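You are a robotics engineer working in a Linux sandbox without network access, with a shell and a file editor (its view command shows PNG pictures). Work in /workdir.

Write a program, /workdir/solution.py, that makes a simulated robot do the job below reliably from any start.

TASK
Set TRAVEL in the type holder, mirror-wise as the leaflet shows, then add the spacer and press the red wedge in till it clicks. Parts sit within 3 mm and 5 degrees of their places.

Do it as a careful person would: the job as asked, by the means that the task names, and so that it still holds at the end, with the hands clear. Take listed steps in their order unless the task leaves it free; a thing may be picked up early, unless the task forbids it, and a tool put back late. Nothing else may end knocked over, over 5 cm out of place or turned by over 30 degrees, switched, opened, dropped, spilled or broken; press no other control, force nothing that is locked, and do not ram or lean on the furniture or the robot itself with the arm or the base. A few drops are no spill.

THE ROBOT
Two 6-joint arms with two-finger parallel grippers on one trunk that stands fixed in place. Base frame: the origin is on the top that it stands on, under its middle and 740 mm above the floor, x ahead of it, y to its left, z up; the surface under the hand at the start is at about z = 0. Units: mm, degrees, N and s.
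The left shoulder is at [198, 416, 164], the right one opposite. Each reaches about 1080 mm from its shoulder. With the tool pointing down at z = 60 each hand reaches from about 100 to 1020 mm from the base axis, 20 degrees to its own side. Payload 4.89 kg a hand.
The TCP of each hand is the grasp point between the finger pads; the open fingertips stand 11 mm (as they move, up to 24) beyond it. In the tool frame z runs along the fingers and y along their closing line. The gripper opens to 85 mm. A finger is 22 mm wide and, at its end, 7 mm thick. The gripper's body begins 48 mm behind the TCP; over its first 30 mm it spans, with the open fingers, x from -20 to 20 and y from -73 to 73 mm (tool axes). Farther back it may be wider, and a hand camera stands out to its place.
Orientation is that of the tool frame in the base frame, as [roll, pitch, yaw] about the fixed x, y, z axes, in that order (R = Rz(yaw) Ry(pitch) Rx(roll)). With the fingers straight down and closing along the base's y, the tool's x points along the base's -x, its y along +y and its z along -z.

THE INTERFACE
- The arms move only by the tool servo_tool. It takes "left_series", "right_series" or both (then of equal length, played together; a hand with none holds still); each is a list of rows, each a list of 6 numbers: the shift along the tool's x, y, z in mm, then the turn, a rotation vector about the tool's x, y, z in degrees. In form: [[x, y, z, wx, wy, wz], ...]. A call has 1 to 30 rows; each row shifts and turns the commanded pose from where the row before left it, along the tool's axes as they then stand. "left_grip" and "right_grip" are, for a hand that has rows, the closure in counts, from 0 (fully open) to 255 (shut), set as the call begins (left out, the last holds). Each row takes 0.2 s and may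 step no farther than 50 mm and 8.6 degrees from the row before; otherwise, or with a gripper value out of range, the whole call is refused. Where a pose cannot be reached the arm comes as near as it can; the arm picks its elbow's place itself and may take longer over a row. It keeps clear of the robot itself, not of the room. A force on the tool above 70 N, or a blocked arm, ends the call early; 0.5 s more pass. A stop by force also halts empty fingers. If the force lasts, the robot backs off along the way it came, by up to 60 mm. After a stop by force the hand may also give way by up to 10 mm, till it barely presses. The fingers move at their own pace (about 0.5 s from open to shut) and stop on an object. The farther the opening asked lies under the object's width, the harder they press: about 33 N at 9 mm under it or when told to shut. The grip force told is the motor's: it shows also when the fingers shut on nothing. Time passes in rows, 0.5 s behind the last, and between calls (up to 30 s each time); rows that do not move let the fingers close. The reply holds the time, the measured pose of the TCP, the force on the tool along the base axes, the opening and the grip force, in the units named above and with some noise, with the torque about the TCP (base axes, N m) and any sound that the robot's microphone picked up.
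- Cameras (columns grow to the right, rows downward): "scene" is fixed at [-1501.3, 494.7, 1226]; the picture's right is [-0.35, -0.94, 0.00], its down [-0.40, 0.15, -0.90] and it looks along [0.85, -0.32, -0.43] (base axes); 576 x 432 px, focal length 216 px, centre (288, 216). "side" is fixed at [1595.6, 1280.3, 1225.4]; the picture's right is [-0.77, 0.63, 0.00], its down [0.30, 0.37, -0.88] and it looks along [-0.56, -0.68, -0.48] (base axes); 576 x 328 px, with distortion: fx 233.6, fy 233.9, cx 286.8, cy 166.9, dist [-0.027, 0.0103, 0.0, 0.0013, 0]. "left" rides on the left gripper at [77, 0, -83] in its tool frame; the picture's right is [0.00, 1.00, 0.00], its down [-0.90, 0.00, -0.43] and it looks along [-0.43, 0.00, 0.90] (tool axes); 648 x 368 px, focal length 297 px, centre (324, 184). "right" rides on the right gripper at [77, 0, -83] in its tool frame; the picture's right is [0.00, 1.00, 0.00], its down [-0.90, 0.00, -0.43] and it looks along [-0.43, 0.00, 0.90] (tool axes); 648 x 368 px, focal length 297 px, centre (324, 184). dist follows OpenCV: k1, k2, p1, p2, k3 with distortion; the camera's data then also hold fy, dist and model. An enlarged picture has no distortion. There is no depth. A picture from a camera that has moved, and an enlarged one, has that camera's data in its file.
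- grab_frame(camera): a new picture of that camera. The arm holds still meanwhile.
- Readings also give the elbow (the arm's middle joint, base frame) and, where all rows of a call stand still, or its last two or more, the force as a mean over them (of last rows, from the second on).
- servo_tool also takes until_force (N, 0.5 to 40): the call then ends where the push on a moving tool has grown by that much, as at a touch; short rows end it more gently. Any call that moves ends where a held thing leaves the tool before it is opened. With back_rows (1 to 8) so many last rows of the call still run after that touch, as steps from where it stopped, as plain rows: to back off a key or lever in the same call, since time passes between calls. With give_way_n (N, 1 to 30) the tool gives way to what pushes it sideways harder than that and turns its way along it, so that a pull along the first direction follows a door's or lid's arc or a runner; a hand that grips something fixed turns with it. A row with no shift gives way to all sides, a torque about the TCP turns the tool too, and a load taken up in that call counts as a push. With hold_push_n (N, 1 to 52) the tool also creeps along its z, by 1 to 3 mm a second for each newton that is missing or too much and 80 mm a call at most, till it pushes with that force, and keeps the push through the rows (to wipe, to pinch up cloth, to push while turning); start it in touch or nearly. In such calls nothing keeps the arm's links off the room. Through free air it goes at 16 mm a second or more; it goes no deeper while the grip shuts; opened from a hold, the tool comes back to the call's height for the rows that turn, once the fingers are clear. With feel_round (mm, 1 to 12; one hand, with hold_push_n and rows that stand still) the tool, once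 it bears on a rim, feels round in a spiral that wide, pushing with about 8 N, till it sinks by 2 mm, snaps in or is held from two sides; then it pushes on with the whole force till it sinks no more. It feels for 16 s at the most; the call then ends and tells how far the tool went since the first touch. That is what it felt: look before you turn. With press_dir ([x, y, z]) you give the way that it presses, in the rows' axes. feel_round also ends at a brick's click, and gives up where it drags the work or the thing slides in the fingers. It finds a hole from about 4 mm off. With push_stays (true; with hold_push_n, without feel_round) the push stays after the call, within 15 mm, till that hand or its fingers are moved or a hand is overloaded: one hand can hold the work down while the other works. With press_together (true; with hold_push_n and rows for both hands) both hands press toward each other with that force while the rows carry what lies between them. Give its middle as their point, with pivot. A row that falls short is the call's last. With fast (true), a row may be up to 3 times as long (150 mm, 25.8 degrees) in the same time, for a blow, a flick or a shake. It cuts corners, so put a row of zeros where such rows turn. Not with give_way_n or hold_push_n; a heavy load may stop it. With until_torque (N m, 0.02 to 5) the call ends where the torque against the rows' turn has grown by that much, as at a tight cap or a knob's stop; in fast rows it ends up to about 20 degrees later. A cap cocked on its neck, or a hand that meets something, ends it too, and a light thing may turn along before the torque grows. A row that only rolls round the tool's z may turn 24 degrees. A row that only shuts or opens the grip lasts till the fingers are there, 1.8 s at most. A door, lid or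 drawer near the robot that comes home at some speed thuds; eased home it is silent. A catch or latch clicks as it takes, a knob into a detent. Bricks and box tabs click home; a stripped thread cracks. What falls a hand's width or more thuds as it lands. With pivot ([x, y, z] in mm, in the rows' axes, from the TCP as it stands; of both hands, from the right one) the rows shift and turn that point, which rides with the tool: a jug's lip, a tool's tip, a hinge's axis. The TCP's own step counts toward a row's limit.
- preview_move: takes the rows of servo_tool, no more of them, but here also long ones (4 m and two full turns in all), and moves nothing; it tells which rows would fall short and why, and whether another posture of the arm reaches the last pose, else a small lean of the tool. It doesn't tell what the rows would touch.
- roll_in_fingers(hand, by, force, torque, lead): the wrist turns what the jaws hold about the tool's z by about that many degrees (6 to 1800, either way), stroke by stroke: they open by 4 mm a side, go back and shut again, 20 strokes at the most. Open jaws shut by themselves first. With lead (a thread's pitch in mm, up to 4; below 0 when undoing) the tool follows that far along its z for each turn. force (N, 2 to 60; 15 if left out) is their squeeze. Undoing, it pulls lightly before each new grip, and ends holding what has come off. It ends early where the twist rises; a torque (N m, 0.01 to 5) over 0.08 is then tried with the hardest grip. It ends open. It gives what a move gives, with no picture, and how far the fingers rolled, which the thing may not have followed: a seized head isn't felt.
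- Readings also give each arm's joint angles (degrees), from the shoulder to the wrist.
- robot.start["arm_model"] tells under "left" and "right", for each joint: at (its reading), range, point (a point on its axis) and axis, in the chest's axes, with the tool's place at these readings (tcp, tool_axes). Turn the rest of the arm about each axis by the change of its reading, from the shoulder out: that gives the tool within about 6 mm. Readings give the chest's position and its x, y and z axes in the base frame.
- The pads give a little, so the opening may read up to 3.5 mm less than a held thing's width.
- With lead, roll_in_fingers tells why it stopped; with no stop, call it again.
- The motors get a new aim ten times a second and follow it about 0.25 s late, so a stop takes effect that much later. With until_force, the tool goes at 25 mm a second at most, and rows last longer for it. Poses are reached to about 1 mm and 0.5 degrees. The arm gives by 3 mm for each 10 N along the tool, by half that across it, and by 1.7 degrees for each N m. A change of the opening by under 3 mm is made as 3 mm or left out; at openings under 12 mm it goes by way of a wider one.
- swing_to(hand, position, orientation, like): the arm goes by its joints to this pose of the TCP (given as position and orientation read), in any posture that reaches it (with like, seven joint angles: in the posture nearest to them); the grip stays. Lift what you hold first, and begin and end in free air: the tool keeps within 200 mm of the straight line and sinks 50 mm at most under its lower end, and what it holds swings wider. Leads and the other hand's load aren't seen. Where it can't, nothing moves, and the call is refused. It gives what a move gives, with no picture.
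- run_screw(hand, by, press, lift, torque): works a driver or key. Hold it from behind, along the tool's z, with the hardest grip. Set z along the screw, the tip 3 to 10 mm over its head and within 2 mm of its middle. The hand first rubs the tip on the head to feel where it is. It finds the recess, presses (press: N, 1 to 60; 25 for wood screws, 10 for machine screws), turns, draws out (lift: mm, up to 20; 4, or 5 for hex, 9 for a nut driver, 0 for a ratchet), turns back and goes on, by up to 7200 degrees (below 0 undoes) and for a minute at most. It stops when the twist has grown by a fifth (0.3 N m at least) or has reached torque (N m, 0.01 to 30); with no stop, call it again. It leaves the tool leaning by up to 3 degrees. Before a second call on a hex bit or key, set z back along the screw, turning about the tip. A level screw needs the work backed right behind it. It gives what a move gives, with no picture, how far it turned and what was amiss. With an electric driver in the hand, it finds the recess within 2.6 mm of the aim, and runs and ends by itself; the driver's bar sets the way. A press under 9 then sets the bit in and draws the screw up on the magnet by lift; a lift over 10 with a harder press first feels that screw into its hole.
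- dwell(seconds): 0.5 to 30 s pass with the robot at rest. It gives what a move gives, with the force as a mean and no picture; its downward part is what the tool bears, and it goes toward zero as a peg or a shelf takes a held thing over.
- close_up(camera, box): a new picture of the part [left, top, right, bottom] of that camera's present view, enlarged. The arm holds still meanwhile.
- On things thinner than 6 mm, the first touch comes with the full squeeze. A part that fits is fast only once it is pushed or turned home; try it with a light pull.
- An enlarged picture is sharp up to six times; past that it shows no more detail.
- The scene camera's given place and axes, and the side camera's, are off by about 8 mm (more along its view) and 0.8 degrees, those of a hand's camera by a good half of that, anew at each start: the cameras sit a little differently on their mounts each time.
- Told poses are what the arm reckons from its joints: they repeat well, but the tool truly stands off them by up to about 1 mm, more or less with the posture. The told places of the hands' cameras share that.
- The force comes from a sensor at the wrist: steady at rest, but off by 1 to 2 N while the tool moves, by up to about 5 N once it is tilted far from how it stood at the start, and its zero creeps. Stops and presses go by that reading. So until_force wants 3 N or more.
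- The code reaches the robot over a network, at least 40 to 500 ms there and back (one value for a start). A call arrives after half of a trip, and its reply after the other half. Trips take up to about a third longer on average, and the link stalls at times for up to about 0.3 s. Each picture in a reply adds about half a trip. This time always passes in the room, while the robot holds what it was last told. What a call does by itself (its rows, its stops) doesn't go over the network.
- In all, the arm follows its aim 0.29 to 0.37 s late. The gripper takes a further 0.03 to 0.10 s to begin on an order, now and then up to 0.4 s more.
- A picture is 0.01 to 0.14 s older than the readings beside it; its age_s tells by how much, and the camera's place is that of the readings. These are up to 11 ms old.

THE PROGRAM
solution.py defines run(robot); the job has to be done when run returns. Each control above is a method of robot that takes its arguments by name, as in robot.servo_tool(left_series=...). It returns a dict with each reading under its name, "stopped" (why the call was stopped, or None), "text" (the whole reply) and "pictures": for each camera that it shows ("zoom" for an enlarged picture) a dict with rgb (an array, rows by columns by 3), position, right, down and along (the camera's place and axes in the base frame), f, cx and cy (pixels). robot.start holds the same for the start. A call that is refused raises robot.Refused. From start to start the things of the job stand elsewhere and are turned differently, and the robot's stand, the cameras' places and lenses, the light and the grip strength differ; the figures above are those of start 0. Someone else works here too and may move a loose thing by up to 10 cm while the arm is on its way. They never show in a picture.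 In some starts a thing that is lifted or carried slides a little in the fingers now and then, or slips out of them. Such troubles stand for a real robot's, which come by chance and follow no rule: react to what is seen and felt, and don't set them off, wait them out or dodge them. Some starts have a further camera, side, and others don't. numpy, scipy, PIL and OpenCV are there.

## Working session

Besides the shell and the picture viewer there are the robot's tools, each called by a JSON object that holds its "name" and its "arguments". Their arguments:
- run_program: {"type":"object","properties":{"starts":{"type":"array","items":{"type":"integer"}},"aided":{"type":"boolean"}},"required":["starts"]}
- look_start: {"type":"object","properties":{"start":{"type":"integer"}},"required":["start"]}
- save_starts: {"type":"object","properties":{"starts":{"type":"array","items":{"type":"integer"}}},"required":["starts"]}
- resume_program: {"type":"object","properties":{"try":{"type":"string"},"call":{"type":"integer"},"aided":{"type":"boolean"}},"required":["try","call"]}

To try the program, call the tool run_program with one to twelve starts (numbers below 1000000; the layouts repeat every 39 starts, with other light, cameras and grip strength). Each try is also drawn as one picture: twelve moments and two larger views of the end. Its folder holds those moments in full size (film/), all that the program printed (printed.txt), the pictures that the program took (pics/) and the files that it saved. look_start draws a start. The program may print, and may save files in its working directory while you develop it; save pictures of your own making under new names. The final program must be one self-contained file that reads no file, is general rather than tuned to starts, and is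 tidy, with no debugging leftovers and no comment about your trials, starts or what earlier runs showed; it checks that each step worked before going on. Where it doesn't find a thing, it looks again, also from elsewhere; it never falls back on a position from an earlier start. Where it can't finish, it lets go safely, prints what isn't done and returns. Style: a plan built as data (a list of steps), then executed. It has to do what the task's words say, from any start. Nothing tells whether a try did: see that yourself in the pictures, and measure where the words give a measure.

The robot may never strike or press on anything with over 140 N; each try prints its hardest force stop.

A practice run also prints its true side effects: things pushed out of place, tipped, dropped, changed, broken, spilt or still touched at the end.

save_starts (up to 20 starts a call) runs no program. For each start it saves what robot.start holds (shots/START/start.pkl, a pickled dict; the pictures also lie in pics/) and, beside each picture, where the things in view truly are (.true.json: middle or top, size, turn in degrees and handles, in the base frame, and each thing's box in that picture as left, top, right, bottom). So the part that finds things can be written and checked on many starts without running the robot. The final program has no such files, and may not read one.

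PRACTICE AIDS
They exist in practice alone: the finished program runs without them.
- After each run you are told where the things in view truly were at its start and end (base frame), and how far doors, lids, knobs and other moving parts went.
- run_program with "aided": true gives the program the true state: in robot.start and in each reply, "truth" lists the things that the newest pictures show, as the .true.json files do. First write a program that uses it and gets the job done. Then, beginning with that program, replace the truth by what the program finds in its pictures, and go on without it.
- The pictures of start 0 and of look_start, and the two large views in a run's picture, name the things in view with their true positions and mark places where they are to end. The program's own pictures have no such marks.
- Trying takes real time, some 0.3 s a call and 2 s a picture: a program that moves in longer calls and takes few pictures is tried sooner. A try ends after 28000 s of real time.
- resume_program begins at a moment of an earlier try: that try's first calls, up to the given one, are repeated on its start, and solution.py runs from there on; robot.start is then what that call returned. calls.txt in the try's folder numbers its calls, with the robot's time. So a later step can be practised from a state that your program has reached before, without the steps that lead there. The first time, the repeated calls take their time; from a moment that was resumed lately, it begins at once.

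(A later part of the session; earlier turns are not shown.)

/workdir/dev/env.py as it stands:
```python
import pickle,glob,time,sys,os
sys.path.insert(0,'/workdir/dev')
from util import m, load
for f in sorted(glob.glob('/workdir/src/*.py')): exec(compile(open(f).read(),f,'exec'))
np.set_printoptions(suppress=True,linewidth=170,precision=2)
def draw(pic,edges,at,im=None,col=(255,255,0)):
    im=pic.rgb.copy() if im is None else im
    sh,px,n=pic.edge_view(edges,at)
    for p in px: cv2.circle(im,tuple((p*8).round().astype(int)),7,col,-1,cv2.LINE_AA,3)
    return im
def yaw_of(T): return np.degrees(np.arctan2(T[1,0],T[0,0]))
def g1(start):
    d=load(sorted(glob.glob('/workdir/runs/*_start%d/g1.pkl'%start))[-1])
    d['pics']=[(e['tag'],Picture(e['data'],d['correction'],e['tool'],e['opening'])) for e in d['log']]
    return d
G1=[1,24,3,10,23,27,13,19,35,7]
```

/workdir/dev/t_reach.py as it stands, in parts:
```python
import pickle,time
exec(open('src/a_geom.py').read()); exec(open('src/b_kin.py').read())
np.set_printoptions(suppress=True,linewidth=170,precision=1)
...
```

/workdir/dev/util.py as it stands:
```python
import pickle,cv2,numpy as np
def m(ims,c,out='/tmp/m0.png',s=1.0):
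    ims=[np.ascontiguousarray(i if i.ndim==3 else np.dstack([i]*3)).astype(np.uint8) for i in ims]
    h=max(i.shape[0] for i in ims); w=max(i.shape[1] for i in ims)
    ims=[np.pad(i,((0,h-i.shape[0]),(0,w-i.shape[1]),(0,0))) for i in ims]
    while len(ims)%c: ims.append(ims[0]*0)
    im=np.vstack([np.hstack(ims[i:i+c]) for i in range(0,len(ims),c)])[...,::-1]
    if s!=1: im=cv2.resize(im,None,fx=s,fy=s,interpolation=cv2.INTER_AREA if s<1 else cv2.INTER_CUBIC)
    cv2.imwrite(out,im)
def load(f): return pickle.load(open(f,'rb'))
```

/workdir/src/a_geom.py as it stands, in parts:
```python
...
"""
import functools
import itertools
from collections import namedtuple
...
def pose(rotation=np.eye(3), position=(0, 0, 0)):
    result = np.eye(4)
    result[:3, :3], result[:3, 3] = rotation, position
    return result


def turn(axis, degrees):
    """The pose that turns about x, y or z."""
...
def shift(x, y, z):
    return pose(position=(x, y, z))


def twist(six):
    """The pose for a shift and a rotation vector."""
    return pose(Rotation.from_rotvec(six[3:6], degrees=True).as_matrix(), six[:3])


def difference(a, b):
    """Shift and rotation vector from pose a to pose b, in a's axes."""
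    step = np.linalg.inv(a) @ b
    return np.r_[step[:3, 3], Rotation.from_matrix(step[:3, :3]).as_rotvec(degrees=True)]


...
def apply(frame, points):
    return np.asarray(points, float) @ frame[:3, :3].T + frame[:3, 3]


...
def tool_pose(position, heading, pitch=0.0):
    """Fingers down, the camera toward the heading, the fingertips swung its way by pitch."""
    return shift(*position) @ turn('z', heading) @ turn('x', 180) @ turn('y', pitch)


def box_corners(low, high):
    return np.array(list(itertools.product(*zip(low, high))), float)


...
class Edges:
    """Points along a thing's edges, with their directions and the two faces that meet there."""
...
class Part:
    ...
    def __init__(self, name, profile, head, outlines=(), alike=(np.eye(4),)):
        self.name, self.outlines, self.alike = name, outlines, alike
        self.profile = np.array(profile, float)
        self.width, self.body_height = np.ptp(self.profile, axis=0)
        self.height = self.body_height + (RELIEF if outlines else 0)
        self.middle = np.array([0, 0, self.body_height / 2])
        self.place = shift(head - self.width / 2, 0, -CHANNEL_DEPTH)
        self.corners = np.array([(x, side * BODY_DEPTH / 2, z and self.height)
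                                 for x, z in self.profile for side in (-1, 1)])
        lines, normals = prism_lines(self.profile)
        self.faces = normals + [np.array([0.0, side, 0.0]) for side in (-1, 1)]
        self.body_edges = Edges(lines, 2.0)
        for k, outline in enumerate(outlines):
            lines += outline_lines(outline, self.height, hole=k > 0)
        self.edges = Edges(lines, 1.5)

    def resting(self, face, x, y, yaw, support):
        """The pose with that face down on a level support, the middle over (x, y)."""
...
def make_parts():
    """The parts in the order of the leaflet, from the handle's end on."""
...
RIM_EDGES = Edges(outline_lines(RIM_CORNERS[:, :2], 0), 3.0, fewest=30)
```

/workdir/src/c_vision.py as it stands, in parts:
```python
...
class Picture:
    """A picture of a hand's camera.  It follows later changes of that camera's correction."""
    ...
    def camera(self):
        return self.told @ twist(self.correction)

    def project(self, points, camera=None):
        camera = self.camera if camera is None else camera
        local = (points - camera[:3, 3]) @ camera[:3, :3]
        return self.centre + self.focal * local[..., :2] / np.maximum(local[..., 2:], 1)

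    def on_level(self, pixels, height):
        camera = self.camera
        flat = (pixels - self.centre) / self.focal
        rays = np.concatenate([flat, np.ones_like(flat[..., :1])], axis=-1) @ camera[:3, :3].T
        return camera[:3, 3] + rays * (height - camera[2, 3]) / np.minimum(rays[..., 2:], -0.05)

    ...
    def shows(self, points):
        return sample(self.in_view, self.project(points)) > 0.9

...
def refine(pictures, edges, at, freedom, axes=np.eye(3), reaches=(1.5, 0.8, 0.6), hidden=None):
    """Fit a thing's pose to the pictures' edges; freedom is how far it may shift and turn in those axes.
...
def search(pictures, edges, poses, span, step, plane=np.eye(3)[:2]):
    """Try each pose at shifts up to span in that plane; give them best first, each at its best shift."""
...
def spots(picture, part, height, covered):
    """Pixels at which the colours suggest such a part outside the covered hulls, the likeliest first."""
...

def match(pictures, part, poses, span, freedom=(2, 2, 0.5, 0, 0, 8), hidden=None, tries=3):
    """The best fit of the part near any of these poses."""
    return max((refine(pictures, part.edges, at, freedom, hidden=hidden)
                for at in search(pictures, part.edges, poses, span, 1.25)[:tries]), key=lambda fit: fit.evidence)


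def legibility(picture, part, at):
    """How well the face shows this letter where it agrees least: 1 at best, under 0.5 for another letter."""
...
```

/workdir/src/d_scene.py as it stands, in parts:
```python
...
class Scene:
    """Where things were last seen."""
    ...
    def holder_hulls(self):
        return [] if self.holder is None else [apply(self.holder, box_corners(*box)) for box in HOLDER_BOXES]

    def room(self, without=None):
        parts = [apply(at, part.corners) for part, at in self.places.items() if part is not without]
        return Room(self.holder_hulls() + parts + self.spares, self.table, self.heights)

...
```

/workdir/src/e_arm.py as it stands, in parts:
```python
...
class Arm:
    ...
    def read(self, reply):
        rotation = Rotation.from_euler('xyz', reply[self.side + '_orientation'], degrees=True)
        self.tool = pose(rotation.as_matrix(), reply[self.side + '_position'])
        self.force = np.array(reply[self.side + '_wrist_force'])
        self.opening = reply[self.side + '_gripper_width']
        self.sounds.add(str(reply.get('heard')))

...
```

View /tmp/m0.png

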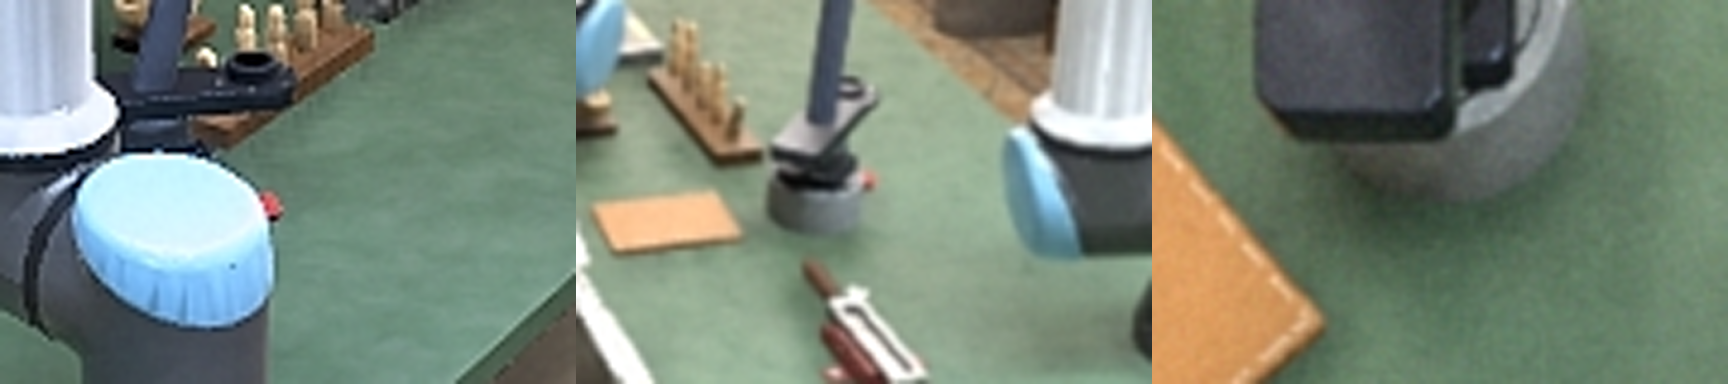

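```bash
cd /workdir; cat > dev/t_match.py <<'E'
exec(open('/workdir/dev/env.py').read())
PS=make_parts(); P={p.name:p for p in PS}
ims=[]
for st in G1:
    d=g1(st); H,c=load('dev/cal%d.pkl'%st); d['correction'][:]=c
    sc=Scene(); sc.holder=H
    Z=[p for t,p in d['pics'] if t=='zoom']
    L={k[13].upper():v for k,v in d['truth'].items() if 'brass' in k}
    t0=time.time(); o=str(st); n=0
    for p in Z[-2:]:
        im=p.rgb.copy()
        for px in spots(p,P['T'],22,sc.holder_hulls()):
            X=p.on_level(px,20+sc.table)
            if not p.shows(X+box_corners((-11,-11,8),(11,11,8))).all(): continue
            name=min(L,key=lambda k:np.linalg.norm(L[k]['centre'][:2]-X[:2])); dist=np.linalg.norm(L[name]['centre'][:2]-X[:2])
            R=[]
            for part in PS[:6]:
                f=match([p],part,[part.resting(part.faces[0],X[0],X[1],y,sc.table+5) for y in range(0,360,10)],7.5,tries=2)
                R.append((legibility(p,part,f.at),f.share,part.name,f.at))
            R.sort(key=lambda r:-r[0]); r=R[0]; n+=1
            body=refine([p],P[r[2]].body_edges,max(R,key=lambda r:r[1])[3],(2,2,.5,0,0,8)).share
            o+=' | %s>%s %.2f/%.2f/b%.2f (%.2f)'%(name if dist<12 else '?',r[2],r[0],r[1],body,R[1][0])
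            if name==r[2] and dist<12: o+=' e%.1f,%.0f'%(np.linalg.norm(r[3][:2,3]-L[name]['centre'][:2]),(yaw_of(r[3])-L[name]['yaw']+180)%360-180)
            draw(p,P[r[2]].edges,r[3],im,(255,0,0) if r[0]>.5 else (0,0,255))
        ims.append(im)
    print(o,'%.1fs/spot'%((time.time()-t0)/n))
m(ims[:12],3)
E
python dev/t_match.py
```

```text
1 | ?>L 0.07/0.32/b0.47 (0.00) | P>V 0.08/0.38/b0.68 (0.04) | V>V 0.91/0.99/b0.97 (0.35) e0.8,0 | Y>V 0.23/0.64/b0.79 (0.13) | T>T 0.87/0.96/b0.90 (0.20) e0.3,0 | N>A 0.07/0.55/b0.94 (0.05) | W>R 0.07/0.55/b0.85 (0.02) | ?>V 0.08/0.28/b0.23 (0.03) | K>E 0.04/0.58/b0.75 (0.02) | F>E 0.19/0.72/b0.84 (0.18) | A>A 0.84/1.00/b1.00 (0.26) e0.6,0 | E>E 0.88/0.96/b0.95 (0.15) e0.2,0 | N>V 0.33/0.51/b0.80 (0.07) | P>V 0.05/0.43/b0.63 (0.04) 0.2s/spot
24 | T>T 0.67/0.86/b0.97 (0.03) e0.7,0 | ?>V 0.05/0.70/b0.82 (0.03) | V>V 0.81/0.96/b0.99 (0.28) e1.1,-0 | ?>A 0.12/0.53/b0.77 (0.09) | L>L 0.82/0.92/b0.99 (0.17) e1.1,0 | ?>V 0.16/0.30/b0.35 (0.01) | R>R 0.83/0.98/b0.99 (0.05) e1.0,-0 | E>E 0.86/0.96/b0.97 (0.20) e1.1,0 | F>E 0.31/0.82/b0.87 (0.18) | P>A 0.07/0.51/b0.43 (0.02) | A>A 0.85/0.91/b0.98 (0.34) e0.6,0 | K>R 0.06/0.66/b0.74 (0.01) | N>E 0.02/0.64/b0.77 (0.01) 0.2s/spot
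3 | T>T 0.85/0.97/b0.95 (0.02) e1.5,-0 | V>V 0.87/0.99/b0.97 (0.31) e1.4,-0 | L>L 0.82/0.93/b0.92 (0.16) e0.9,-1 | N>A 0.26/0.47/b0.82 (0.20) | ?>V 0.05/0.49/b0.61 (0.04) | Y>V 0.16/0.57/b0.73 (0.12) | A>A 0.86/0.98/b0.98 (0.33) e2.0,-0 | E>E 0.85/1.00/b0.97 (0.19) e1.2,-0 | F>V 0.32/0.40/b0.58 (0.29) | K>R 0.06/0.69/b0.75 (0.03) | R>R 0.89/0.92/b0.78 (0.03) e1.7,-0 | P>V 0.06/0.44/b0.53 (0.05) 0.2s/spot
10 | N>A 0.15/0.49/b0.97 (0.03) | P>A 0.09/0.37/b0.62 (0.04) | W>V 0.02/0.57/b0.73 (0.02) | V>V 0.89/1.00/b1.00 (0.35) e0.8,-1 | T>T 0.83/0.96/b0.93 (0.25) e0.3,0 | ?>L 0.03/0.32/b0.37 (0.00) | ?>V 0.01/0.29/b0.00 (0.00) | N>V 0.20/0.48/b0.77 (0.15) | K>E 0.06/0.64/b0.64 (0.06) | P>E 0.03/0.48/b0.90 (0.03) | F>E 0.19/0.75/b0.78 (0.15) | E>E 0.82/1.00/b1.00 (0.16) e0.2,-0 | L>L 0.85/0.97/b0.97 (0.41) e0.5,-0 | ?>V 0.04/0.32/b0.31 (0.03) 0.2s/spot
23 | T>T 0.79/0.84/b0.90 (0.03) e1.3,-0 | ?>V 0.05/0.62/b0.68 (0.03) | V>V 0.80/0.90/b0.99 (0.29) e1.3,-0 | ?>E 0.01/0.32/b0.37 (0.00) | L>L 0.83/0.88/b0.96 (0.16) e0.9,0 | ?>T 0.08/0.62/b0.73 (0.07) | N>E 0.02/0.66/b0.62 (0.01) | R>R 0.82/0.90/b0.94 (0.04) e0.6,-0 | K>R 0.06/0.70/b0.73 (0.03) | E>E 0.85/0.95/b0.94 (0.16) e1.4,0 | A>A 0.81/0.92/b0.96 (0.31) e1.5,0 | ?>A 0.02/0.39/b0.50 (0.02) | P>T 0.07/0.50/b0.71 (0.06) | L>L 0.81/0.89/b0.94 (0.17) e0.9,-0 | F>A 0.27/0.42/b0.69 (0.26) | N>R 0.04/0.57/b0.63 (0.02) 0.2s/spot
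27 | ?>V 0.05/0.70/b0.79 (0.05) | T>T 0.70/0.81/b0.90 (0.03) e0.9,0 | V>V 0.85/0.88/b0.94 (0.32) e0.8,0 | ?>A 0.01/0.27/b0.35 (0.01) | N>R 0.02/0.64/b0.84 (0.02) | ?>V 0.09/0.59/b0.75 (0.08) | R>R 0.79/0.93/b0.98 (0.05) e0.3,-0 | E>E 0.86/0.91/b0.91 (0.15) e0.7,0 | K>R 0.07/0.70/b0.74 (0.03) | F>E 0.31/0.80/b0.88 (0.27) | ?>T 0.00/0.30/b0.40 (0.00) | A>A 0.87/0.89/b0.94 (0.33) e0.9,1 | P>V 0.11/0.42/b0.69 (0.03) | L>L 0.85/0.89/b0.94 (0.17) e1.0,0 | N>R 0.02/0.71/b0.79 (0.01) | ?>T 0.00/0.23/b0.35 (0.00) | ?>T 0.00/0.15/b0.26 (0.00) 0.2s/spot
13 | P>A 0.07/0.52/b0.75 (0.03) | T>T 0.83/0.96/b0.90 (0.23) e1.6,0 | Y>V 0.19/0.62/b0.76 (0.13) | V>V 0.89/0.99/b0.97 (0.35) e1.5,0 | ?>L 0.01/0.34/b0.43 (0.01) | N>V 0.21/0.47/b0.70 (0.20) | W>R 0.19/0.33/b0.81 (0.03) | K>R 0.06/0.68/b0.78 (0.04) | A>A 0.87/0.91/b0.84 (0.21) e1.2,0 | F>E 0.18/0.71/b0.73 (0.15) | P>A 0.05/0.48/b0.75 (0.02) | E>E 0.88/0.98/b1.00 (0.14) e1.6,0 | N>V 0.23/0.49/b0.70 (0.20) | ?>A 0.00/0.35/b0.26 (0.00) 0.2s/spot
19 | T>T 0.64/0.85/b0.95 (0.26) e1.5,0 | W>V 0.07/0.73/b0.90 (0.03) | V>V 0.79/0.93/b0.95 (0.31) e1.1,0 | N>E 0.03/0.55/b0.72 (0.02) | L>L 0.70/0.85/b0.88 (0.16) e1.1,0 | Y>T 0.07/0.71/b0.87 (0.04) | R>R 0.78/0.90/b0.94 (0.05) e1.0,0 | P>T 0.09/0.50/b0.78 (0.08) | F>E 0.32/0.69/b0.76 (0.12) | E>E 0.58/0.68/b0.92 (0.12) e1.7,-1 | K>R 0.02/0.51/b0.69 (0.01) | A>A 0.69/0.87/b0.90 (0.29) e0.9,-0 0.2s/spot
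35 | N>E 0.01/0.60/b0.78 (0.01) | ?>T 0.00/0.34/b0.47 (0.00) | V>V 0.87/0.99/b0.97 (0.34) e0.8,0 | Y>V 0.20/0.62/b0.69 (0.10) | T>T 0.82/0.95/b0.97 (0.38) e0.5,-0 | W>E 0.04/0.60/b0.78 (0.02) | N>E 0.01/0.57/b0.75 (0.01) | A>A 0.78/0.95/b0.95 (0.01) e0.1,0 0.2s/spot
7 | T>T 0.81/0.88/b0.87 (0.24) e0.5,0 | V>V 0.87/0.91/b0.89 (0.36) e0.9,0 | L>L 0.84/0.94/b0.95 (0.38) e1.4,0 | W>E 0.06/0.36/b0.80 (0.03) | N>A 0.21/0.49/b0.80 (0.20) | Y>V 0.16/0.57/b0.73 (0.10) | R>R 0.82/0.98/b1.00 (0.03) e1.3,1 | P>T 0.06/0.65/b0.67 (0.04) | ?>L 0.01/0.29/b0.30 (0.00) | E>E 0.86/0.91/b0.87 (0.18) e1.3,1 | R>R 0.85/0.96/b1.00 (0.05) e1.3,1 | F>E 0.25/0.66/b0.87 (0.12) | K>R 0.06/0.66/b0.75 (0.04) 0.1s/spot
```

```bash
cd /workdir; cat > dev/t_match2.py <<'E'
exec(open('/workdir/dev/env.py').read())
PS=make_parts(); P={p.name:p for p in PS}
ims=[]
for st in G1:
    d=g1(st); H,c=load('dev/cal%d.pkl'%st); d['correction'][:]=c
    sc=Scene(); sc.holder=H
    Z=[p for t,p in d['pics'] if t in('zoom','cal')]
    o=str(st)
    for name,tn,h in (('spacer','steel spacer',17),('wedge','red locking wedge',8)):
        part=P[name]
        if tn not in d['truth']: continue
        T=d['truth'][tn]
        for p in Z:
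            for px in spots(p,part,h,sc.holder_hulls())[:2]:
                X=p.on_level(px,h)
                if not p.shows(X+box_corners((-11,-11,-8),(11,11,8))).all(): continue
                dist=np.linalg.norm(T['centre'][:2]-X[:2]); t0=time.time()
                F=[match([p],part,[part.resting(face,X[0],X[1],y,sc.table) for y in range(0,360,10)],8.75,tries=2,hidden=sc.room().hides) for face in part.faces]
                k=int(np.argmax([f.evidence for f in F])); f=F[k]
                if dist<15:
                    o+=' | %s f%d %s e%.1f,%.0f'%(name[0],k,np.array([round(f.share,2) for f in F]),np.linalg.norm(apply(f.at,part.middle)[:2]-T['centre'][:2]),((yaw_of(f.at) if name=='spacer' else np.degrees(np.arctan2(*-f.at[1::-1,2])))-T['yaw']+90)%180-90)
                    im=draw(p,part.edges,f.at); c=p.project(X).astype(int); im=cv2.getRectSubPix(im,(160,160),tuple(map(float,c))); ims.append(im)
                else: o+=' (%.2f)'%f.share
    print(o)
m(ims,9,s=1.3)
E
python dev/t_match2.py
```

```text
1 | s f0 [0.83 0.43 0.82 0.43 0.56 0.56] e1.4,-0 | w f3 [0.37 0.67 0.42 0.79 0.38 0.45] e1.2,-1 | w f3 [0.62 0.79 0.49 0.98 0.65 0.6 ] e1.2,-0 | w f3 [0.54 0.76 0.49 0.94 0.46 0.5 ] e1.6,-0
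24 (0.41) (0.46) | s f0 [0.84 0.44 0.84 0.44 0.47 0.47] e0.1,-0 (0.42) (0.67) | w f3 [0.52 0.72 0.39 0.84 0.37 0.35] e0.3,-1
3 | s f2 [0.87 0.56 0.88 0.56 0.52 0.52] e1.0,1 (0.50) | w f3 [0.41 0.86 0.35 0.95 0.41 0.47] e1.5,0
10 (0.31) (0.35) (0.31) | w f3 [0.68 0.59 0.32 1.   0.47 0.4 ] e0.8,-0 | w f3 [0.33 0.73 0.3  0.86 0.31 0.32] e0.9,-0
23 | s f0 [0.88 0.54 0.88 0.54 0.67 0.67] e0.7,0 (0.35) (0.29) (0.49) (0.60) | w f3 [0.48 0.69 0.4  0.8  0.56 0.6 ] e0.4,0
27 | s f0 [0.79 0.61 0.79 0.61 0.52 0.52] e0.3,0 | s f0 [0.88 0.46 0.88 0.46 0.54 0.54] e0.4,-0 (0.69) (0.62) | s f0 [0.75 0.33 0.74 0.33 0.57 0.57] e0.3,0 (0.50) | w f3 [0.38 0.72 0.42 0.91 0.44 0.43] e0.2,0 | w f3 [0.36 0.76 0.39 0.91 0.38 0.49] e0.8,-1 | w f3 [0.7  0.83 0.63 0.85 0.6  0.63] e0.2,-1
13 | s f2 [0.85 0.33 0.84 0.33 0.69 0.69] e0.9,0 (0.34) | w f3 [0.42 0.62 0.39 0.81 0.37 0.38] e0.6,0
19 | s f0 [0.89 0.43 0.89 0.43 0.71 0.71] e0.7,0 | s f0 [0.82 0.44 0.82 0.44 0.55 0.55] e1.0,-0 (0.69) | s f0 [0.96 0.45 0.96 0.45 0.66 0.66] e0.8,0 | w f3 [0.53 0.76 0.5  0.88 0.44 0.36] e0.9,0
35 | s f0 [0.84 0.41 0.84 0.41 0.5  0.5 ] e0.8,-0 | s f2 [0.89 0.48 0.9  0.48 0.55 0.55] e0.6,0 | s f0 [0.89 0.45 0.89 0.45 0.62 0.62] e0.7,-0
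7 (0.39) | s f0 [0.78 0.36 0.77 0.36 0.41 0.41] e1.4,0 | w f3 [0.44 0.72 0.43 0.86 0.34 0.45] e1.4,-0
```

View /tmp/m0.png

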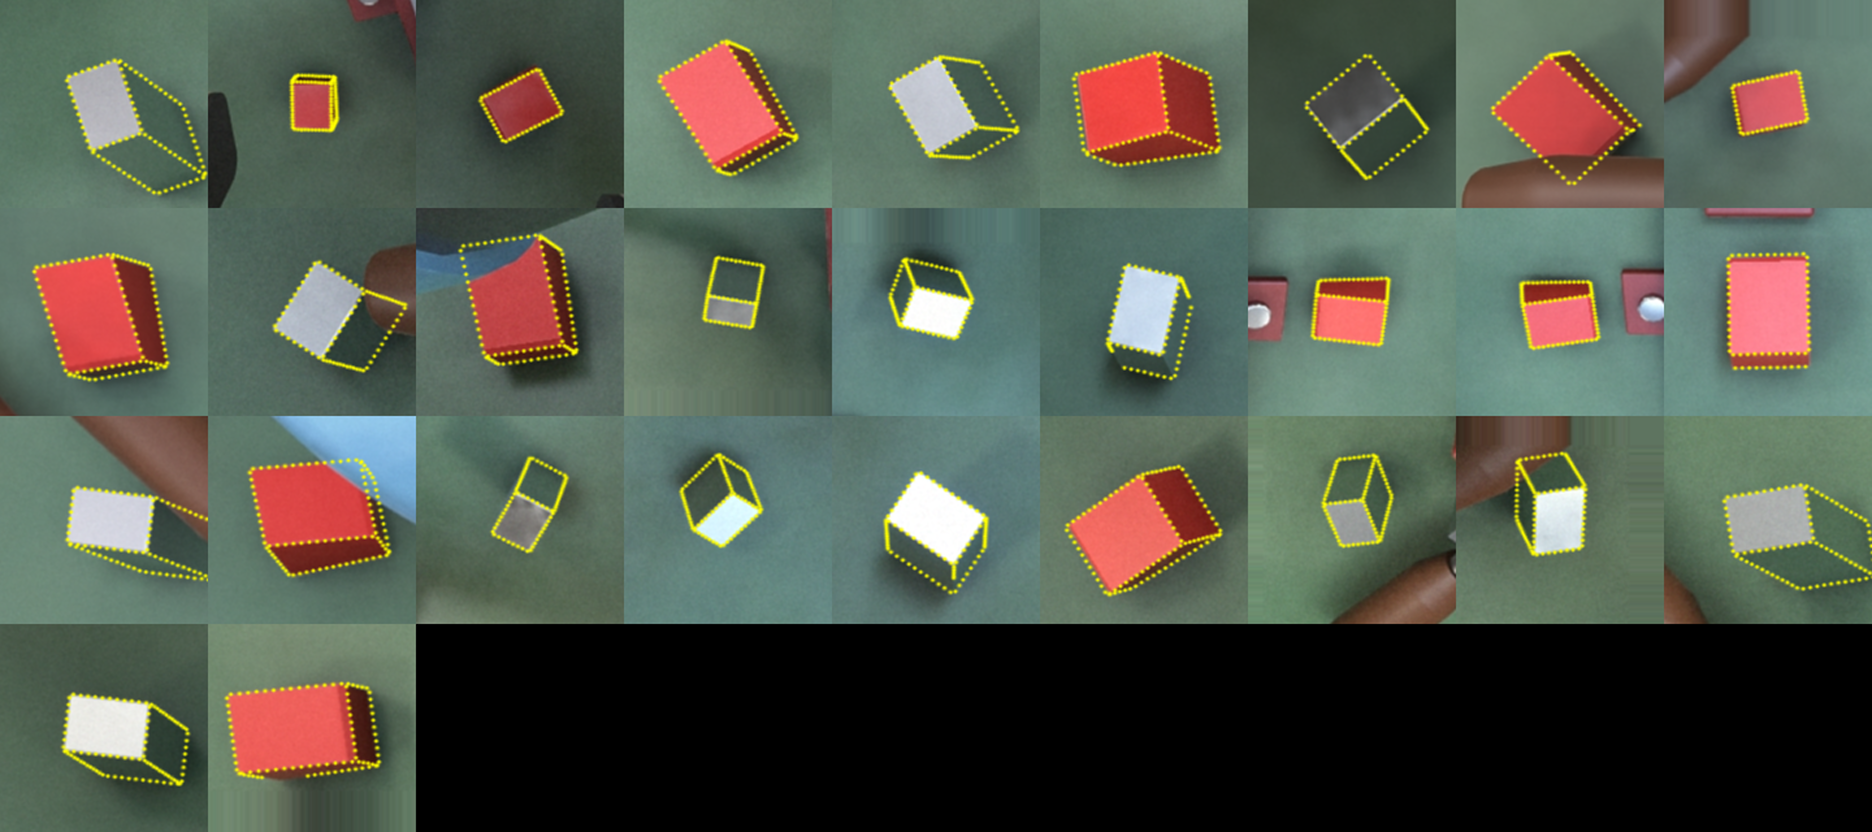

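```bash
cd /workdir; cat >> src/c_vision.py <<'E'
def match_held(picture, part, at, tool):
    """Fit a part between the pads, where it can only have slid and turned along them."""
    middle, axes = apply(at, part.middle), tool[:3, :3]
    pivot = pose(axes, middle)
    poses = [pivot @ turn('y', angle) @ np.linalg.inv(pivot) @ at for angle in range(-30, 31, 6)]
    starts = [at] + search([picture], part.edges, poses, 10, 1.25, axes.T[[0, 2]])[:3]
    fits = [refine([picture], part.edges, start, (2, 0.3, 2, 0, 5, 0), axes) for start in starts]
    return max(fits, key=lambda fit: fit.share + 0.06 * (fit is fits[0]))


E
cat > /tmp/v.py <<'E'
exec(open('/workdir/dev/env.py').read())
PS=make_parts()
d=load('runs/013_start32/phys1.pkl'); print(type(d), list(d)[:40] if isinstance(d,dict) else len(d))
e=d[list(d)[0]] if isinstance(d,dict) else d[0]; print(e.keys() if hasattr(e,'keys') else e)
E
python /tmp/v.py; sed -n 1,60p dev/phys1.py
```

```text
<class 'list'> 28
('pre', {'position': array([339. , 569.1, 185.6]), 'right': array([-0.93, -0.36,  0.  ]), 'down': array([-0.32,  0.84,  0.43]), 'along': array([-0.16,  0.4 , -0.9 ]), 'f': 1188.5, 'cx': 327.2, 'cy': 211.2, 'age_s': 0.028, 'rgb': array([[[137, 120, 106],
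        [130, 111,  98],
        [131, 111,  98],
        ...,
        [100, 129, 129],
        [100, 130, 129],
        [101, 131, 131]],

       [[138, 120, 105],
        [136, 118, 103],
        [138, 119, 105],
        ...,
        [ 98, 127, 126],
        [ 95, 124, 125],
        [ 94, 124, 125]],

       [[129, 112,  98],
        [129, 112,  97],
        [133, 115, 100],
        ...,
        [ 99, 128, 129],
        [ 94, 123, 124],
        [ 96, 124, 126]],

       ...,

       [[ 97, 130, 130],
        [ 95, 126, 127],
        [ 93, 125, 124],
        ...,
        [122, 165, 161],
        [121, 164, 159],
        [122, 162, 160]],

       [[ 93, 127, 127],
        [ 98, 130, 129],
        [ 95, 129, 128],
        ...,
        [124, 165, 160],
        [121, 162, 157],
        [123, 164, 160]],

       [[ 95, 127, 126],
        [ 96, 130, 127],
        [ 96, 130, 128],
        ...,
        [123, 164, 159],
        [121, 161, 158],
        [124, 166, 162]]], shape=(368, 648, 3), dtype=uint8), 'tool': array([[  0.36,  -0.93,  -0.  , 311.3 ],
       [ -0.93,  -0.36,   0.  , 640.9 ],
       [ -0.  ,   0.  ,  -1.  , 102.7 ],
       [  0.  ,   0.  ,   0.  ,   1.  ]]), 'width': 26.0})

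def run(robot):
    L = Arm(robot, 'left')
    H = shift(320.18, 340.66, 37.1) @ turn('z', -89.91)
    parts = make_parts()
    truth = {t['name']: t for t in robot.start['truth']}
    at = dict(T=(313,637,-69),R=(399,536,111),A=(393,669,111),V=(328,598,-69),E=(408,629,-69),L=(353,653,21), spacer=(375.15,273.9,72.7))
    L.line(raised(L.aim, 0), opening=26)
    for part in parts[:7]:
        x, y, yaw = at[part.name]
        P = shift(x, y, 5 if part.outlines else 0) @ turn('z', yaw)
        # camera toward the far end or the handle
        off = -(11 - part.width / 2 + 0.5)
        best = None
        for head in (180, 0):
            G = tool_pose((off, 0, 13 + 24.2), head)
            j1, j2 = joints_for('left', P @ G), joints_for('left', H @ part.place @ G)
            c = max(abs(j1[5]), abs(j2[5]))
            if best is None or c < best[0]: best = (c, head, G)
        G = best[2]; print(part.name, best[1])
        L.travel(raised(P @ G, 60), opening=26)
        zoom(L, 'pre', apply(P, [0, 0, 20]), 4)
        L.line(P @ G, step=20); pass
        L.grip(5); L.say('grip', P)
        zoom(L, 'held', apply(P, [0, 0, 20]), 4)
        L.line(raised(P @ G, 70), step=25)
        S = H @ shift(-3, 0, 0) @ part.place @ G
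        L.travel(raised(S, 50))
        L.line(raised(S, 16))
        zoom(L, 'above', apply(H @ part.place, [0, 0, 25]), 3)
        L.line(raised(S, -1.5), step=4, until_force=6); L.say('in', H)
        L.line(raised(L.aim, 0.5))
        L.line(H @ shift(6, 0, 0) @ np.linalg.inv(H) @ L.aim, step=2, until_force=4); L.say('slid', H)
        print('   expected', (part.place @ G)[:3, 3].round(1))
        L.grip(24)
        L.line(raised(L.aim, 50))
        zoom(L, 'after', apply(H @ part.place, [0, 0, 20]), 3)
    pickle.dump(PICS, open('phys1.pkl', 'wb'))
```

```bash
cd /workdir; cat > dev/t_held.py <<'E'
exec(open('/workdir/dev/env.py').read())
PS=make_parts(); c=np.array(load('dev/x32b.pkl')[:6]); H = shift(320.18, 340.66, 37.1) @ turn('z', -89.91)
d=load('runs/013_start32/phys1.pkl'); ims=[]; rng=np.random.default_rng(0)
for k,part in enumerate(PS[:7]):
    e=d[4*k+2][1]; p=Picture(e,c,e['tool'],e['width']); tool=e['tool']
    off = -(11 - part.width / 2 + 0.5)
    G=min((tool_pose((off, 0, 37.2), h) for h in (0,180)),key=lambda G:np.linalg.norm(difference(H@G,tool)[3:]))
    at=tool@np.linalg.inv(G); f=match_held(p,part,at,tool)
    o='%s %.2f %s'%(part.name,f.share,difference(at,f.at))
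    if part.outlines: o+=' leg %.2f'%legibility(p,part,f.at)
    for t in range(4):
        a=at@shift(0,0,15)@twist([rng.uniform(-5,5),0,rng.uniform(-5,5),0,rng.uniform(-15,15),0])@shift(0,0,-15)
        g=match_held(p,part,a,tool); x=difference(f.at,g.at); o+=' | %.2f %.1f %.1f'%(g.share,np.linalg.norm(x[:3]),np.linalg.norm(x[3:]))
    r=refine([p],RIM_EDGES,H,(0.5,1.5,0,0,0,1)); o+=' rim %.2f %s'%(r.share,difference(H,r.at)[[0,1,5]])
    print(o); ims.append(draw(p,RIM_EDGES,r.at,draw(p,part.edges,f.at),(255,0,0)))
    e=d[4*k+3][1]; p=Picture(e,c,e['tool'],e['width'])
    f=match([p],part,[H@part.place],5,(2,2,2,0,0,3)); print('   seated %.2f'%f.share,difference(H@part.place,f.at),legibility(p,part,f.at) if part.outlines else '')
    ims.append(draw(p,part.edges,f.at))
m(ims[:4]+ims[-4:],2)
E
python dev/t_held.py
```

```text
T 0.88 [-0.6   0.07 -0.46 -0.    1.06 -0.  ] leg 0.30 | 0.83 2.4 0.9 | 0.78 0.5 0.3 | 0.86 0.9 0.5 | 0.84 2.0 0.8 rim 0.87 [ 0.37 -0.01  0.04]
   seated 0.78 [0.71 0.28 0.71 0.   0.   0.2 ] 0.58617824
R 0.97 [ 1.23 -0.24 -0.14 -0.   -1.5  -0.  ] leg 0.51 | 0.77 3.8 1.7 | 0.82 5.9 6.8 | 0.65 8.6 3.1 | 0.85 2.7 1.1 rim 0.76 [0.11 0.06 0.05]
   seated 0.91 [-0.04  0.11 -0.19  0.    0.   -0.41] 0.71771103
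A 0.91 [ 0.6  -0.06 -1.38 -0.   -1.69 -0.  ] leg 0.56 | 0.77 10.7 9.3 | 0.80 4.4 3.8 | 0.88 0.9 0.4 | 0.88 1.0 0.4 rim 0.88 [ 0.17  0.01 -0.01]
   seated 0.87 [-0.11 -0.18  0.06  0.    0.   -0.32] 0.7706484
V 0.59 [-0.22  0.11 -0.09  0.    0.13 -0.  ] leg 0.00 | 0.50 1.4 17.4 | 0.55 1.4 7.0 | 0.51 11.4 0.8 | 0.57 12.0 25.8 rim 1.00 [ 0.   -0.21  0.02]
   seated 0.46 [-0.09  0.91 -0.79  0.    0.    0.49] 0.0
E 0.84 [-1.   -0.04  1.6   0.    1.79 -0.  ] leg 0.35 | 0.81 0.6 0.9 | 0.88 1.4 0.7 | 0.81 2.5 2.9 | 0.95 1.6 1.1 rim 1.00 [ 0.   -0.08  0.  ]
   seated 0.95 [ 2.6  -0.21  0.19  0.    0.    0.2 ] 0.74246496
L 0.94 [ 0.67  0.04  0.85 -0.   -1.26 -0.  ] leg 0.67 | 0.73 3.9 1.6 | 0.90 0.8 0.3 | 0.84 3.3 2.3 | 0.91 0.1 0.1 rim 1.00 [-0.    0.01 -0.03]
   seated 0.88 [2.82 0.03 0.35 0.   0.   0.15] 0.6054852
spacer 0.98 [-0.03 -0.25  0.35 -0.    0.41 -0.  ] | 0.91 6.6 7.0 | 0.87 4.3 11.6 | 0.72 13.3 6.7 | 0.82 1.0 1.7 rim 0.97 [ 0.25 -0.13  0.14]
   seated 0.56 [3.88 0.16 0.47 0.   0.   1.26] 
```

View /tmp/m0.png

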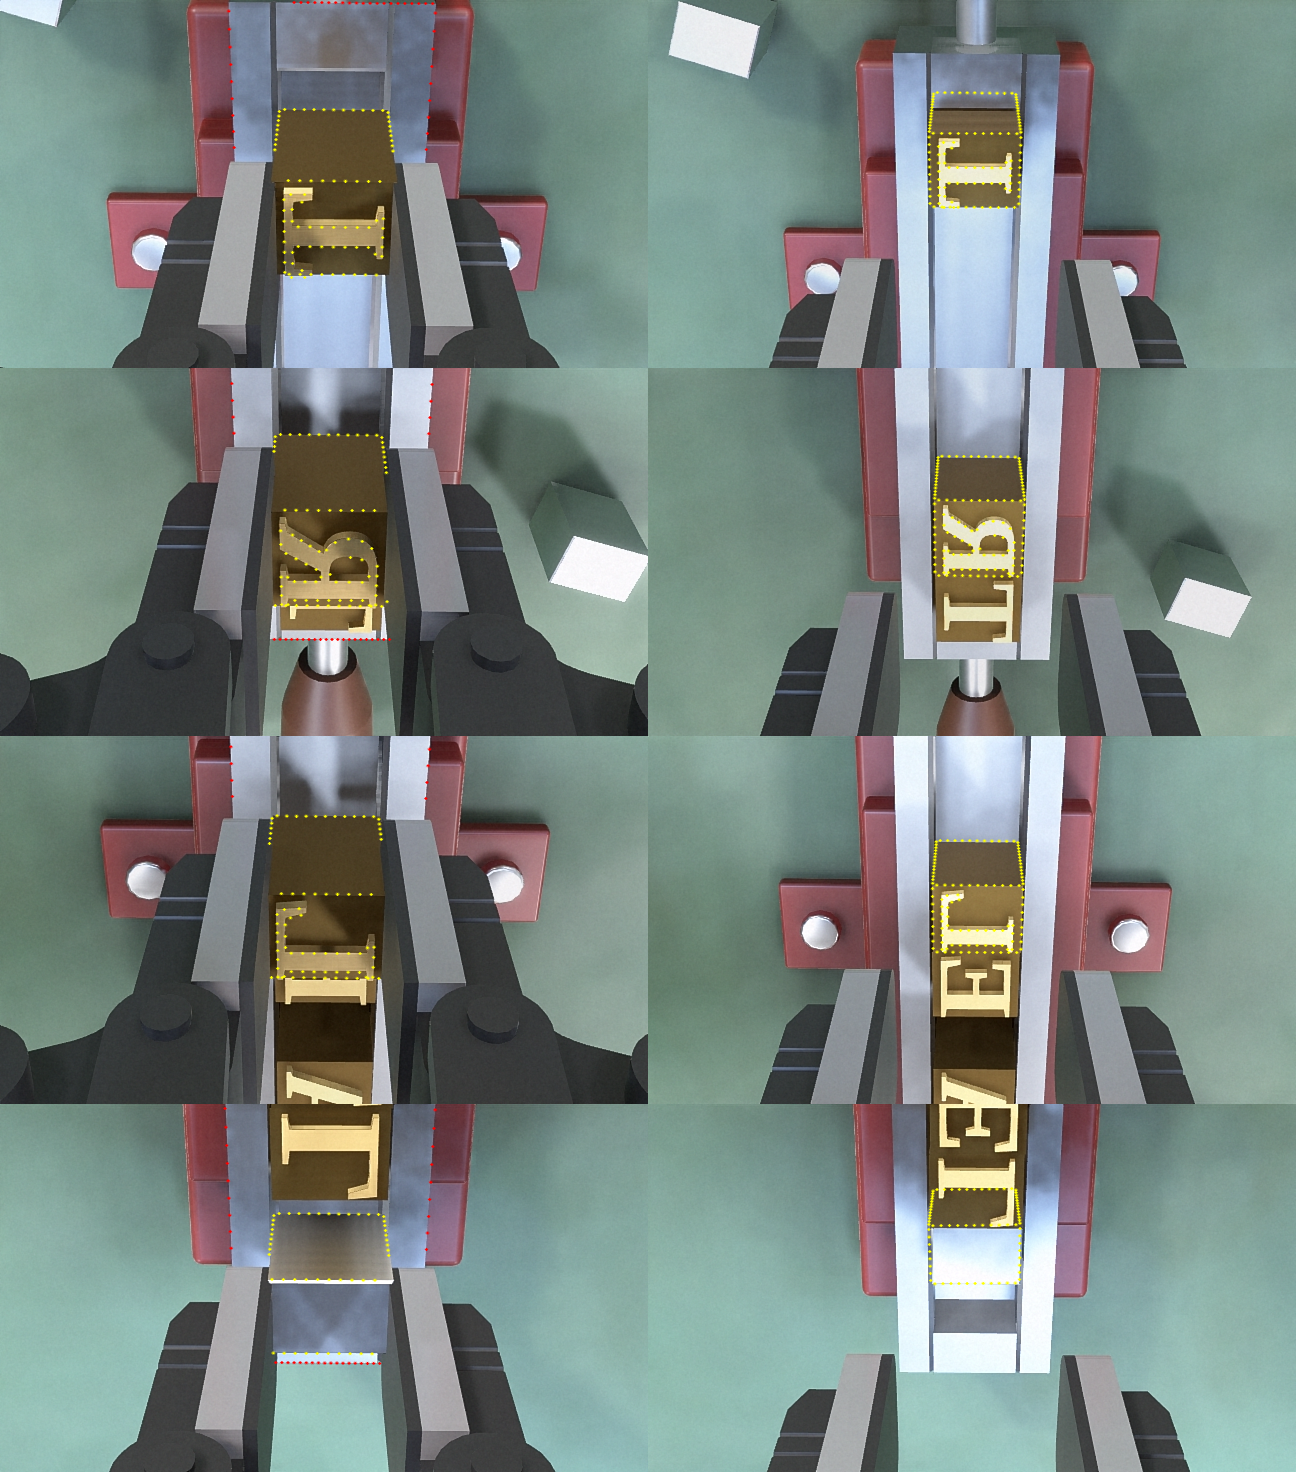

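```bash
cd /workdir; python - <<'E'
s=open('src/c_vision.py').read()
i=s.index('def match_held')
s=s[:i]+'''def match_held(picture, part, at, tool):
    """Fit a part between the pads, where it can only have slid and turned along them."""
    picture = copy.copy(picture)
    picture.in_view = np.ones_like(picture.in_view)
    axes = tool[:3, :3]
    pivot = pose(axes, apply(at, part.middle))
    poses = [pivot @ turn('y', angle) @ np.linalg.inv(pivot) @ at for angle in range(-30, 31, 6)]
    slid = [refine([picture], part.edges, start, (12, 0.3, 12, 0, 12, 0), axes, (2, 1.5, 1, 0.7, 0.5))
            for start in [at] + search([picture], part.edges, poses, 10, 1.25, axes.T[[0, 2]])[:4]]
    kept, slid = refine([picture], part.edges, at, (0.6, 0.3, 0.6, 0, 1, 0), axes), max(slid, key=lambda fit: fit.share)
    return kept if kept.share > slid.share - 0.1 else slid


'''
open('src/c_vision.py','w').write(s)
s=open('src/a_geom.py').read().replace("import functools\n","import copy\nimport functools\n"); open('src/a_geom.py','w').write(s)
E
python dev/t_held.py | grep -v seated
```

```text
T 0.82 [-0.32  0.09 -0.17 -0.    0.65 -0.  ] leg 0.29 | 0.82 7.6 20.4 | 0.82 0.6 0.3 | 0.82 2.1 1.1 | 0.84 0.4 0.3 rim 0.87 [ 0.37 -0.01  0.04]
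R 0.81 [ 0.8  -0.3   0.13 -0.   -0.85 -0.  ] leg 0.50 | 0.82 6.8 1.8 | 0.80 7.2 2.1 | 0.81 7.3 2.1 | 0.81 7.2 2.2 rim 0.76 [0.11 0.06 0.05]
A 0.92 [ 2.17 -0.01 -4.28 -0.   -0.26 -0.  ] leg 0.55 | 0.93 0.0 0.0 | 0.90 0.7 0.3 | 0.87 1.1 0.5 | 0.92 0.0 0.0 rim 0.88 [ 0.17  0.01 -0.01]
V 0.51 [  7.14   0.36 -11.22  -0.    -4.04   0.  ] leg 0.00 | 0.56 8.4 47.2 | 0.50 0.2 0.1 | 0.60 3.0 19.8 | 0.63 3.5 18.7 rim 1.00 [ 0.   -0.21  0.02]
E 0.85 [-1.91 -0.02 -0.24  0.    0.56 -0.  ] leg 0.31 | 0.85 0.1 0.0 | 0.84 0.1 0.0 | 0.85 0.1 0.0 | 0.84 0.0 0.0 rim 1.00 [ 0.   -0.08  0.  ]
L 0.86 [-1.22  0.15 -2.29  0.   34.11  0.  ] leg 0.00 | 0.76 3.3 34.3 | 0.85 0.0 0.0 | 0.79 3.2 34.4 | 0.77 3.3 34.3 rim 1.00 [-0.    0.01 -0.03]
spacer 0.88 [-0.14 -0.27  0.05 -0.    0.19 -0.  ] | 0.91 0.2 0.1 | 1.00 4.8 39.2 | 0.81 9.6 3.4 | 0.91 0.1 0.2 rim 0.97 [ 0.25 -0.13  0.14]
```

```bash
cd /workdir; python - <<'E'
s=open('src/c_vision.py').read()
i=s.index('def match_held')
s=s[:i]+'''def has_slid(picture, part, at):
    """Whether a part that is held by its front and back no longer shows at that pose."""
    ray = apply(at, part.middle) - picture.camera[:3, 3]
    ray /= np.linalg.norm(ray)
    axes = np.column_stack([np.cross(at[:3, 1], ray), at[:3, 1], ray])
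    fit = refine([picture], part.cross_edges, at, (3, 0, 0, 0, 2, 0), axes, (2.2, 1.2, 0.7))
    return fit.share < 0.5 or np.linalg.norm(apply(fit.at, part.middle) - apply(at, part.middle)) > 1.5


'''
s=s.replace('''def match(pictures, part, poses, span, freedom=(2, 2, 0.5, 0, 0, 8), hidden=None, tries=3):
    """The best fit of the part near any of these poses."""
    return max((refine(pictures, part.edges, at, freedom, hidden=hidden)
                for at in search(pictures, part.edges, poses, span, 1.25)[:tries]), key=lambda fit: fit.evidence)
''','''def match(pictures, part, poses, span, hidden=None, freedom=(2, 2, 0.5, 0, 0, 8)):
    """The best fit of the part near any of these poses."""
    return max((refine(pictures, part.edges, at, freedom, hidden=hidden)
                for at in search(pictures, part.edges, poses, span, 1.25)[:2]), key=lambda fit: fit.evidence)


def match_resting(pictures, part, point, faces, support, hidden=None):
    """The best fit of the part near that point, turned any way, with one of these faces on the support."""
    return max((match(pictures, part, [part.resting(face, *point[:2], yaw, support) for yaw in range(0, 360, 10)],
                      8.75, hidden) for face in faces), key=lambda fit: fit.evidence)
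''')
open('src/c_vision.py','w').write(s)
s=open('src/a_geom.py').read().replace("import copy\n","")
s=s.replace("        self.body_edges = Edges(lines, 2.0)\n","        self.body_edges, self.cross_edges = Edges(lines, 2.0), Edges(lines[::3], 1.0)\n")
open('src/a_geom.py','w').write(s)
E
cat > dev/t_held.py <<'E'
exec(open('/workdir/dev/env.py').read())
PS=make_parts(); c=np.array(load('dev/x32b.pkl')[:6]); H = shift(320.18, 340.66, 37.1) @ turn('z', -89.91)
d=load('runs/013_start32/phys1.pkl'); ims=[]; rng=np.random.default_rng(0); sc=Scene(); sc.holder=H
for k,part in enumerate(PS[:7]):
    e=d[4*k+2][1]; p=Picture(e,c,e['tool'],e['width']); tool=e['tool']
    off = -(11 - part.width / 2 + 0.5)
    G=min((tool_pose((off, 0, 37.2), h) for h in (0,180)),key=lambda G:np.linalg.norm(difference(H@G,tool)[3:]))
    at=tool@np.linalg.inv(G)
    f=lambda x,z,t:'01'[int(has_slid(p,part,at@shift(x,0,z+17)@turn('y',t)@shift(0,0,-17)))]
    print(part.name,f(0,0,0),'x',''.join(f(x,0,0) for x in range(-8,9)),'z',''.join(f(0,z,0) for z in range(-8,9)),'t',''.join(f(0,0,t) for t in range(-24,25,3)),end=' ')
    e=d[4*k+3][1]; p=Picture(e,c,e['tool'],e['width'])
    f=match([p],part,[H@part.place],5,sc.room().hides,(2,2,2,0,0,3)); print('   seated %.2f'%f.share,difference(H@part.place,f.at))
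    sc.places[part]=f.at
E
python dev/t_held.py
```

```text
T 0 x 11111110001110000 z 11111100000011111 t 00111000000001100    seated 0.90 [0.64 0.26 0.55 0.   0.   0.13]
R 0 x 11100001000011111 z 11111110000000100 t 11110000000010011    seated 0.92 [-0.44  0.12  0.48  0.    0.   -0.32]
A 0 x 11111100000111111 z 11111000000111111 t 11100000000001111    seated 0.84 [-0.59 -0.21  0.86  0.    0.   -0.  ]
V 0 x 11111110001111111 z 11111000000011000 t 11111100000100111    seated 0.42 [-0.24  0.85 -1.04  0.    0.    0.05]
E 0 x 11100000011111110 z 11111111000000001 t 11111011000010111    seated 0.95 [ 2.83 -0.23  0.62  0.    0.   -0.1 ]
L 0 x 11111111000111111 z 11111100000001111 t 11110000000000011    seated 0.93 [2.59 0.03 0.71 0.   0.   0.1 ]
spacer 0 x 11111010000001111 z 11000000000011111 t 10000000000011100    seated 0.90 [ 3.43 -0.21 -0.59  0.    0.   -0.58]
```

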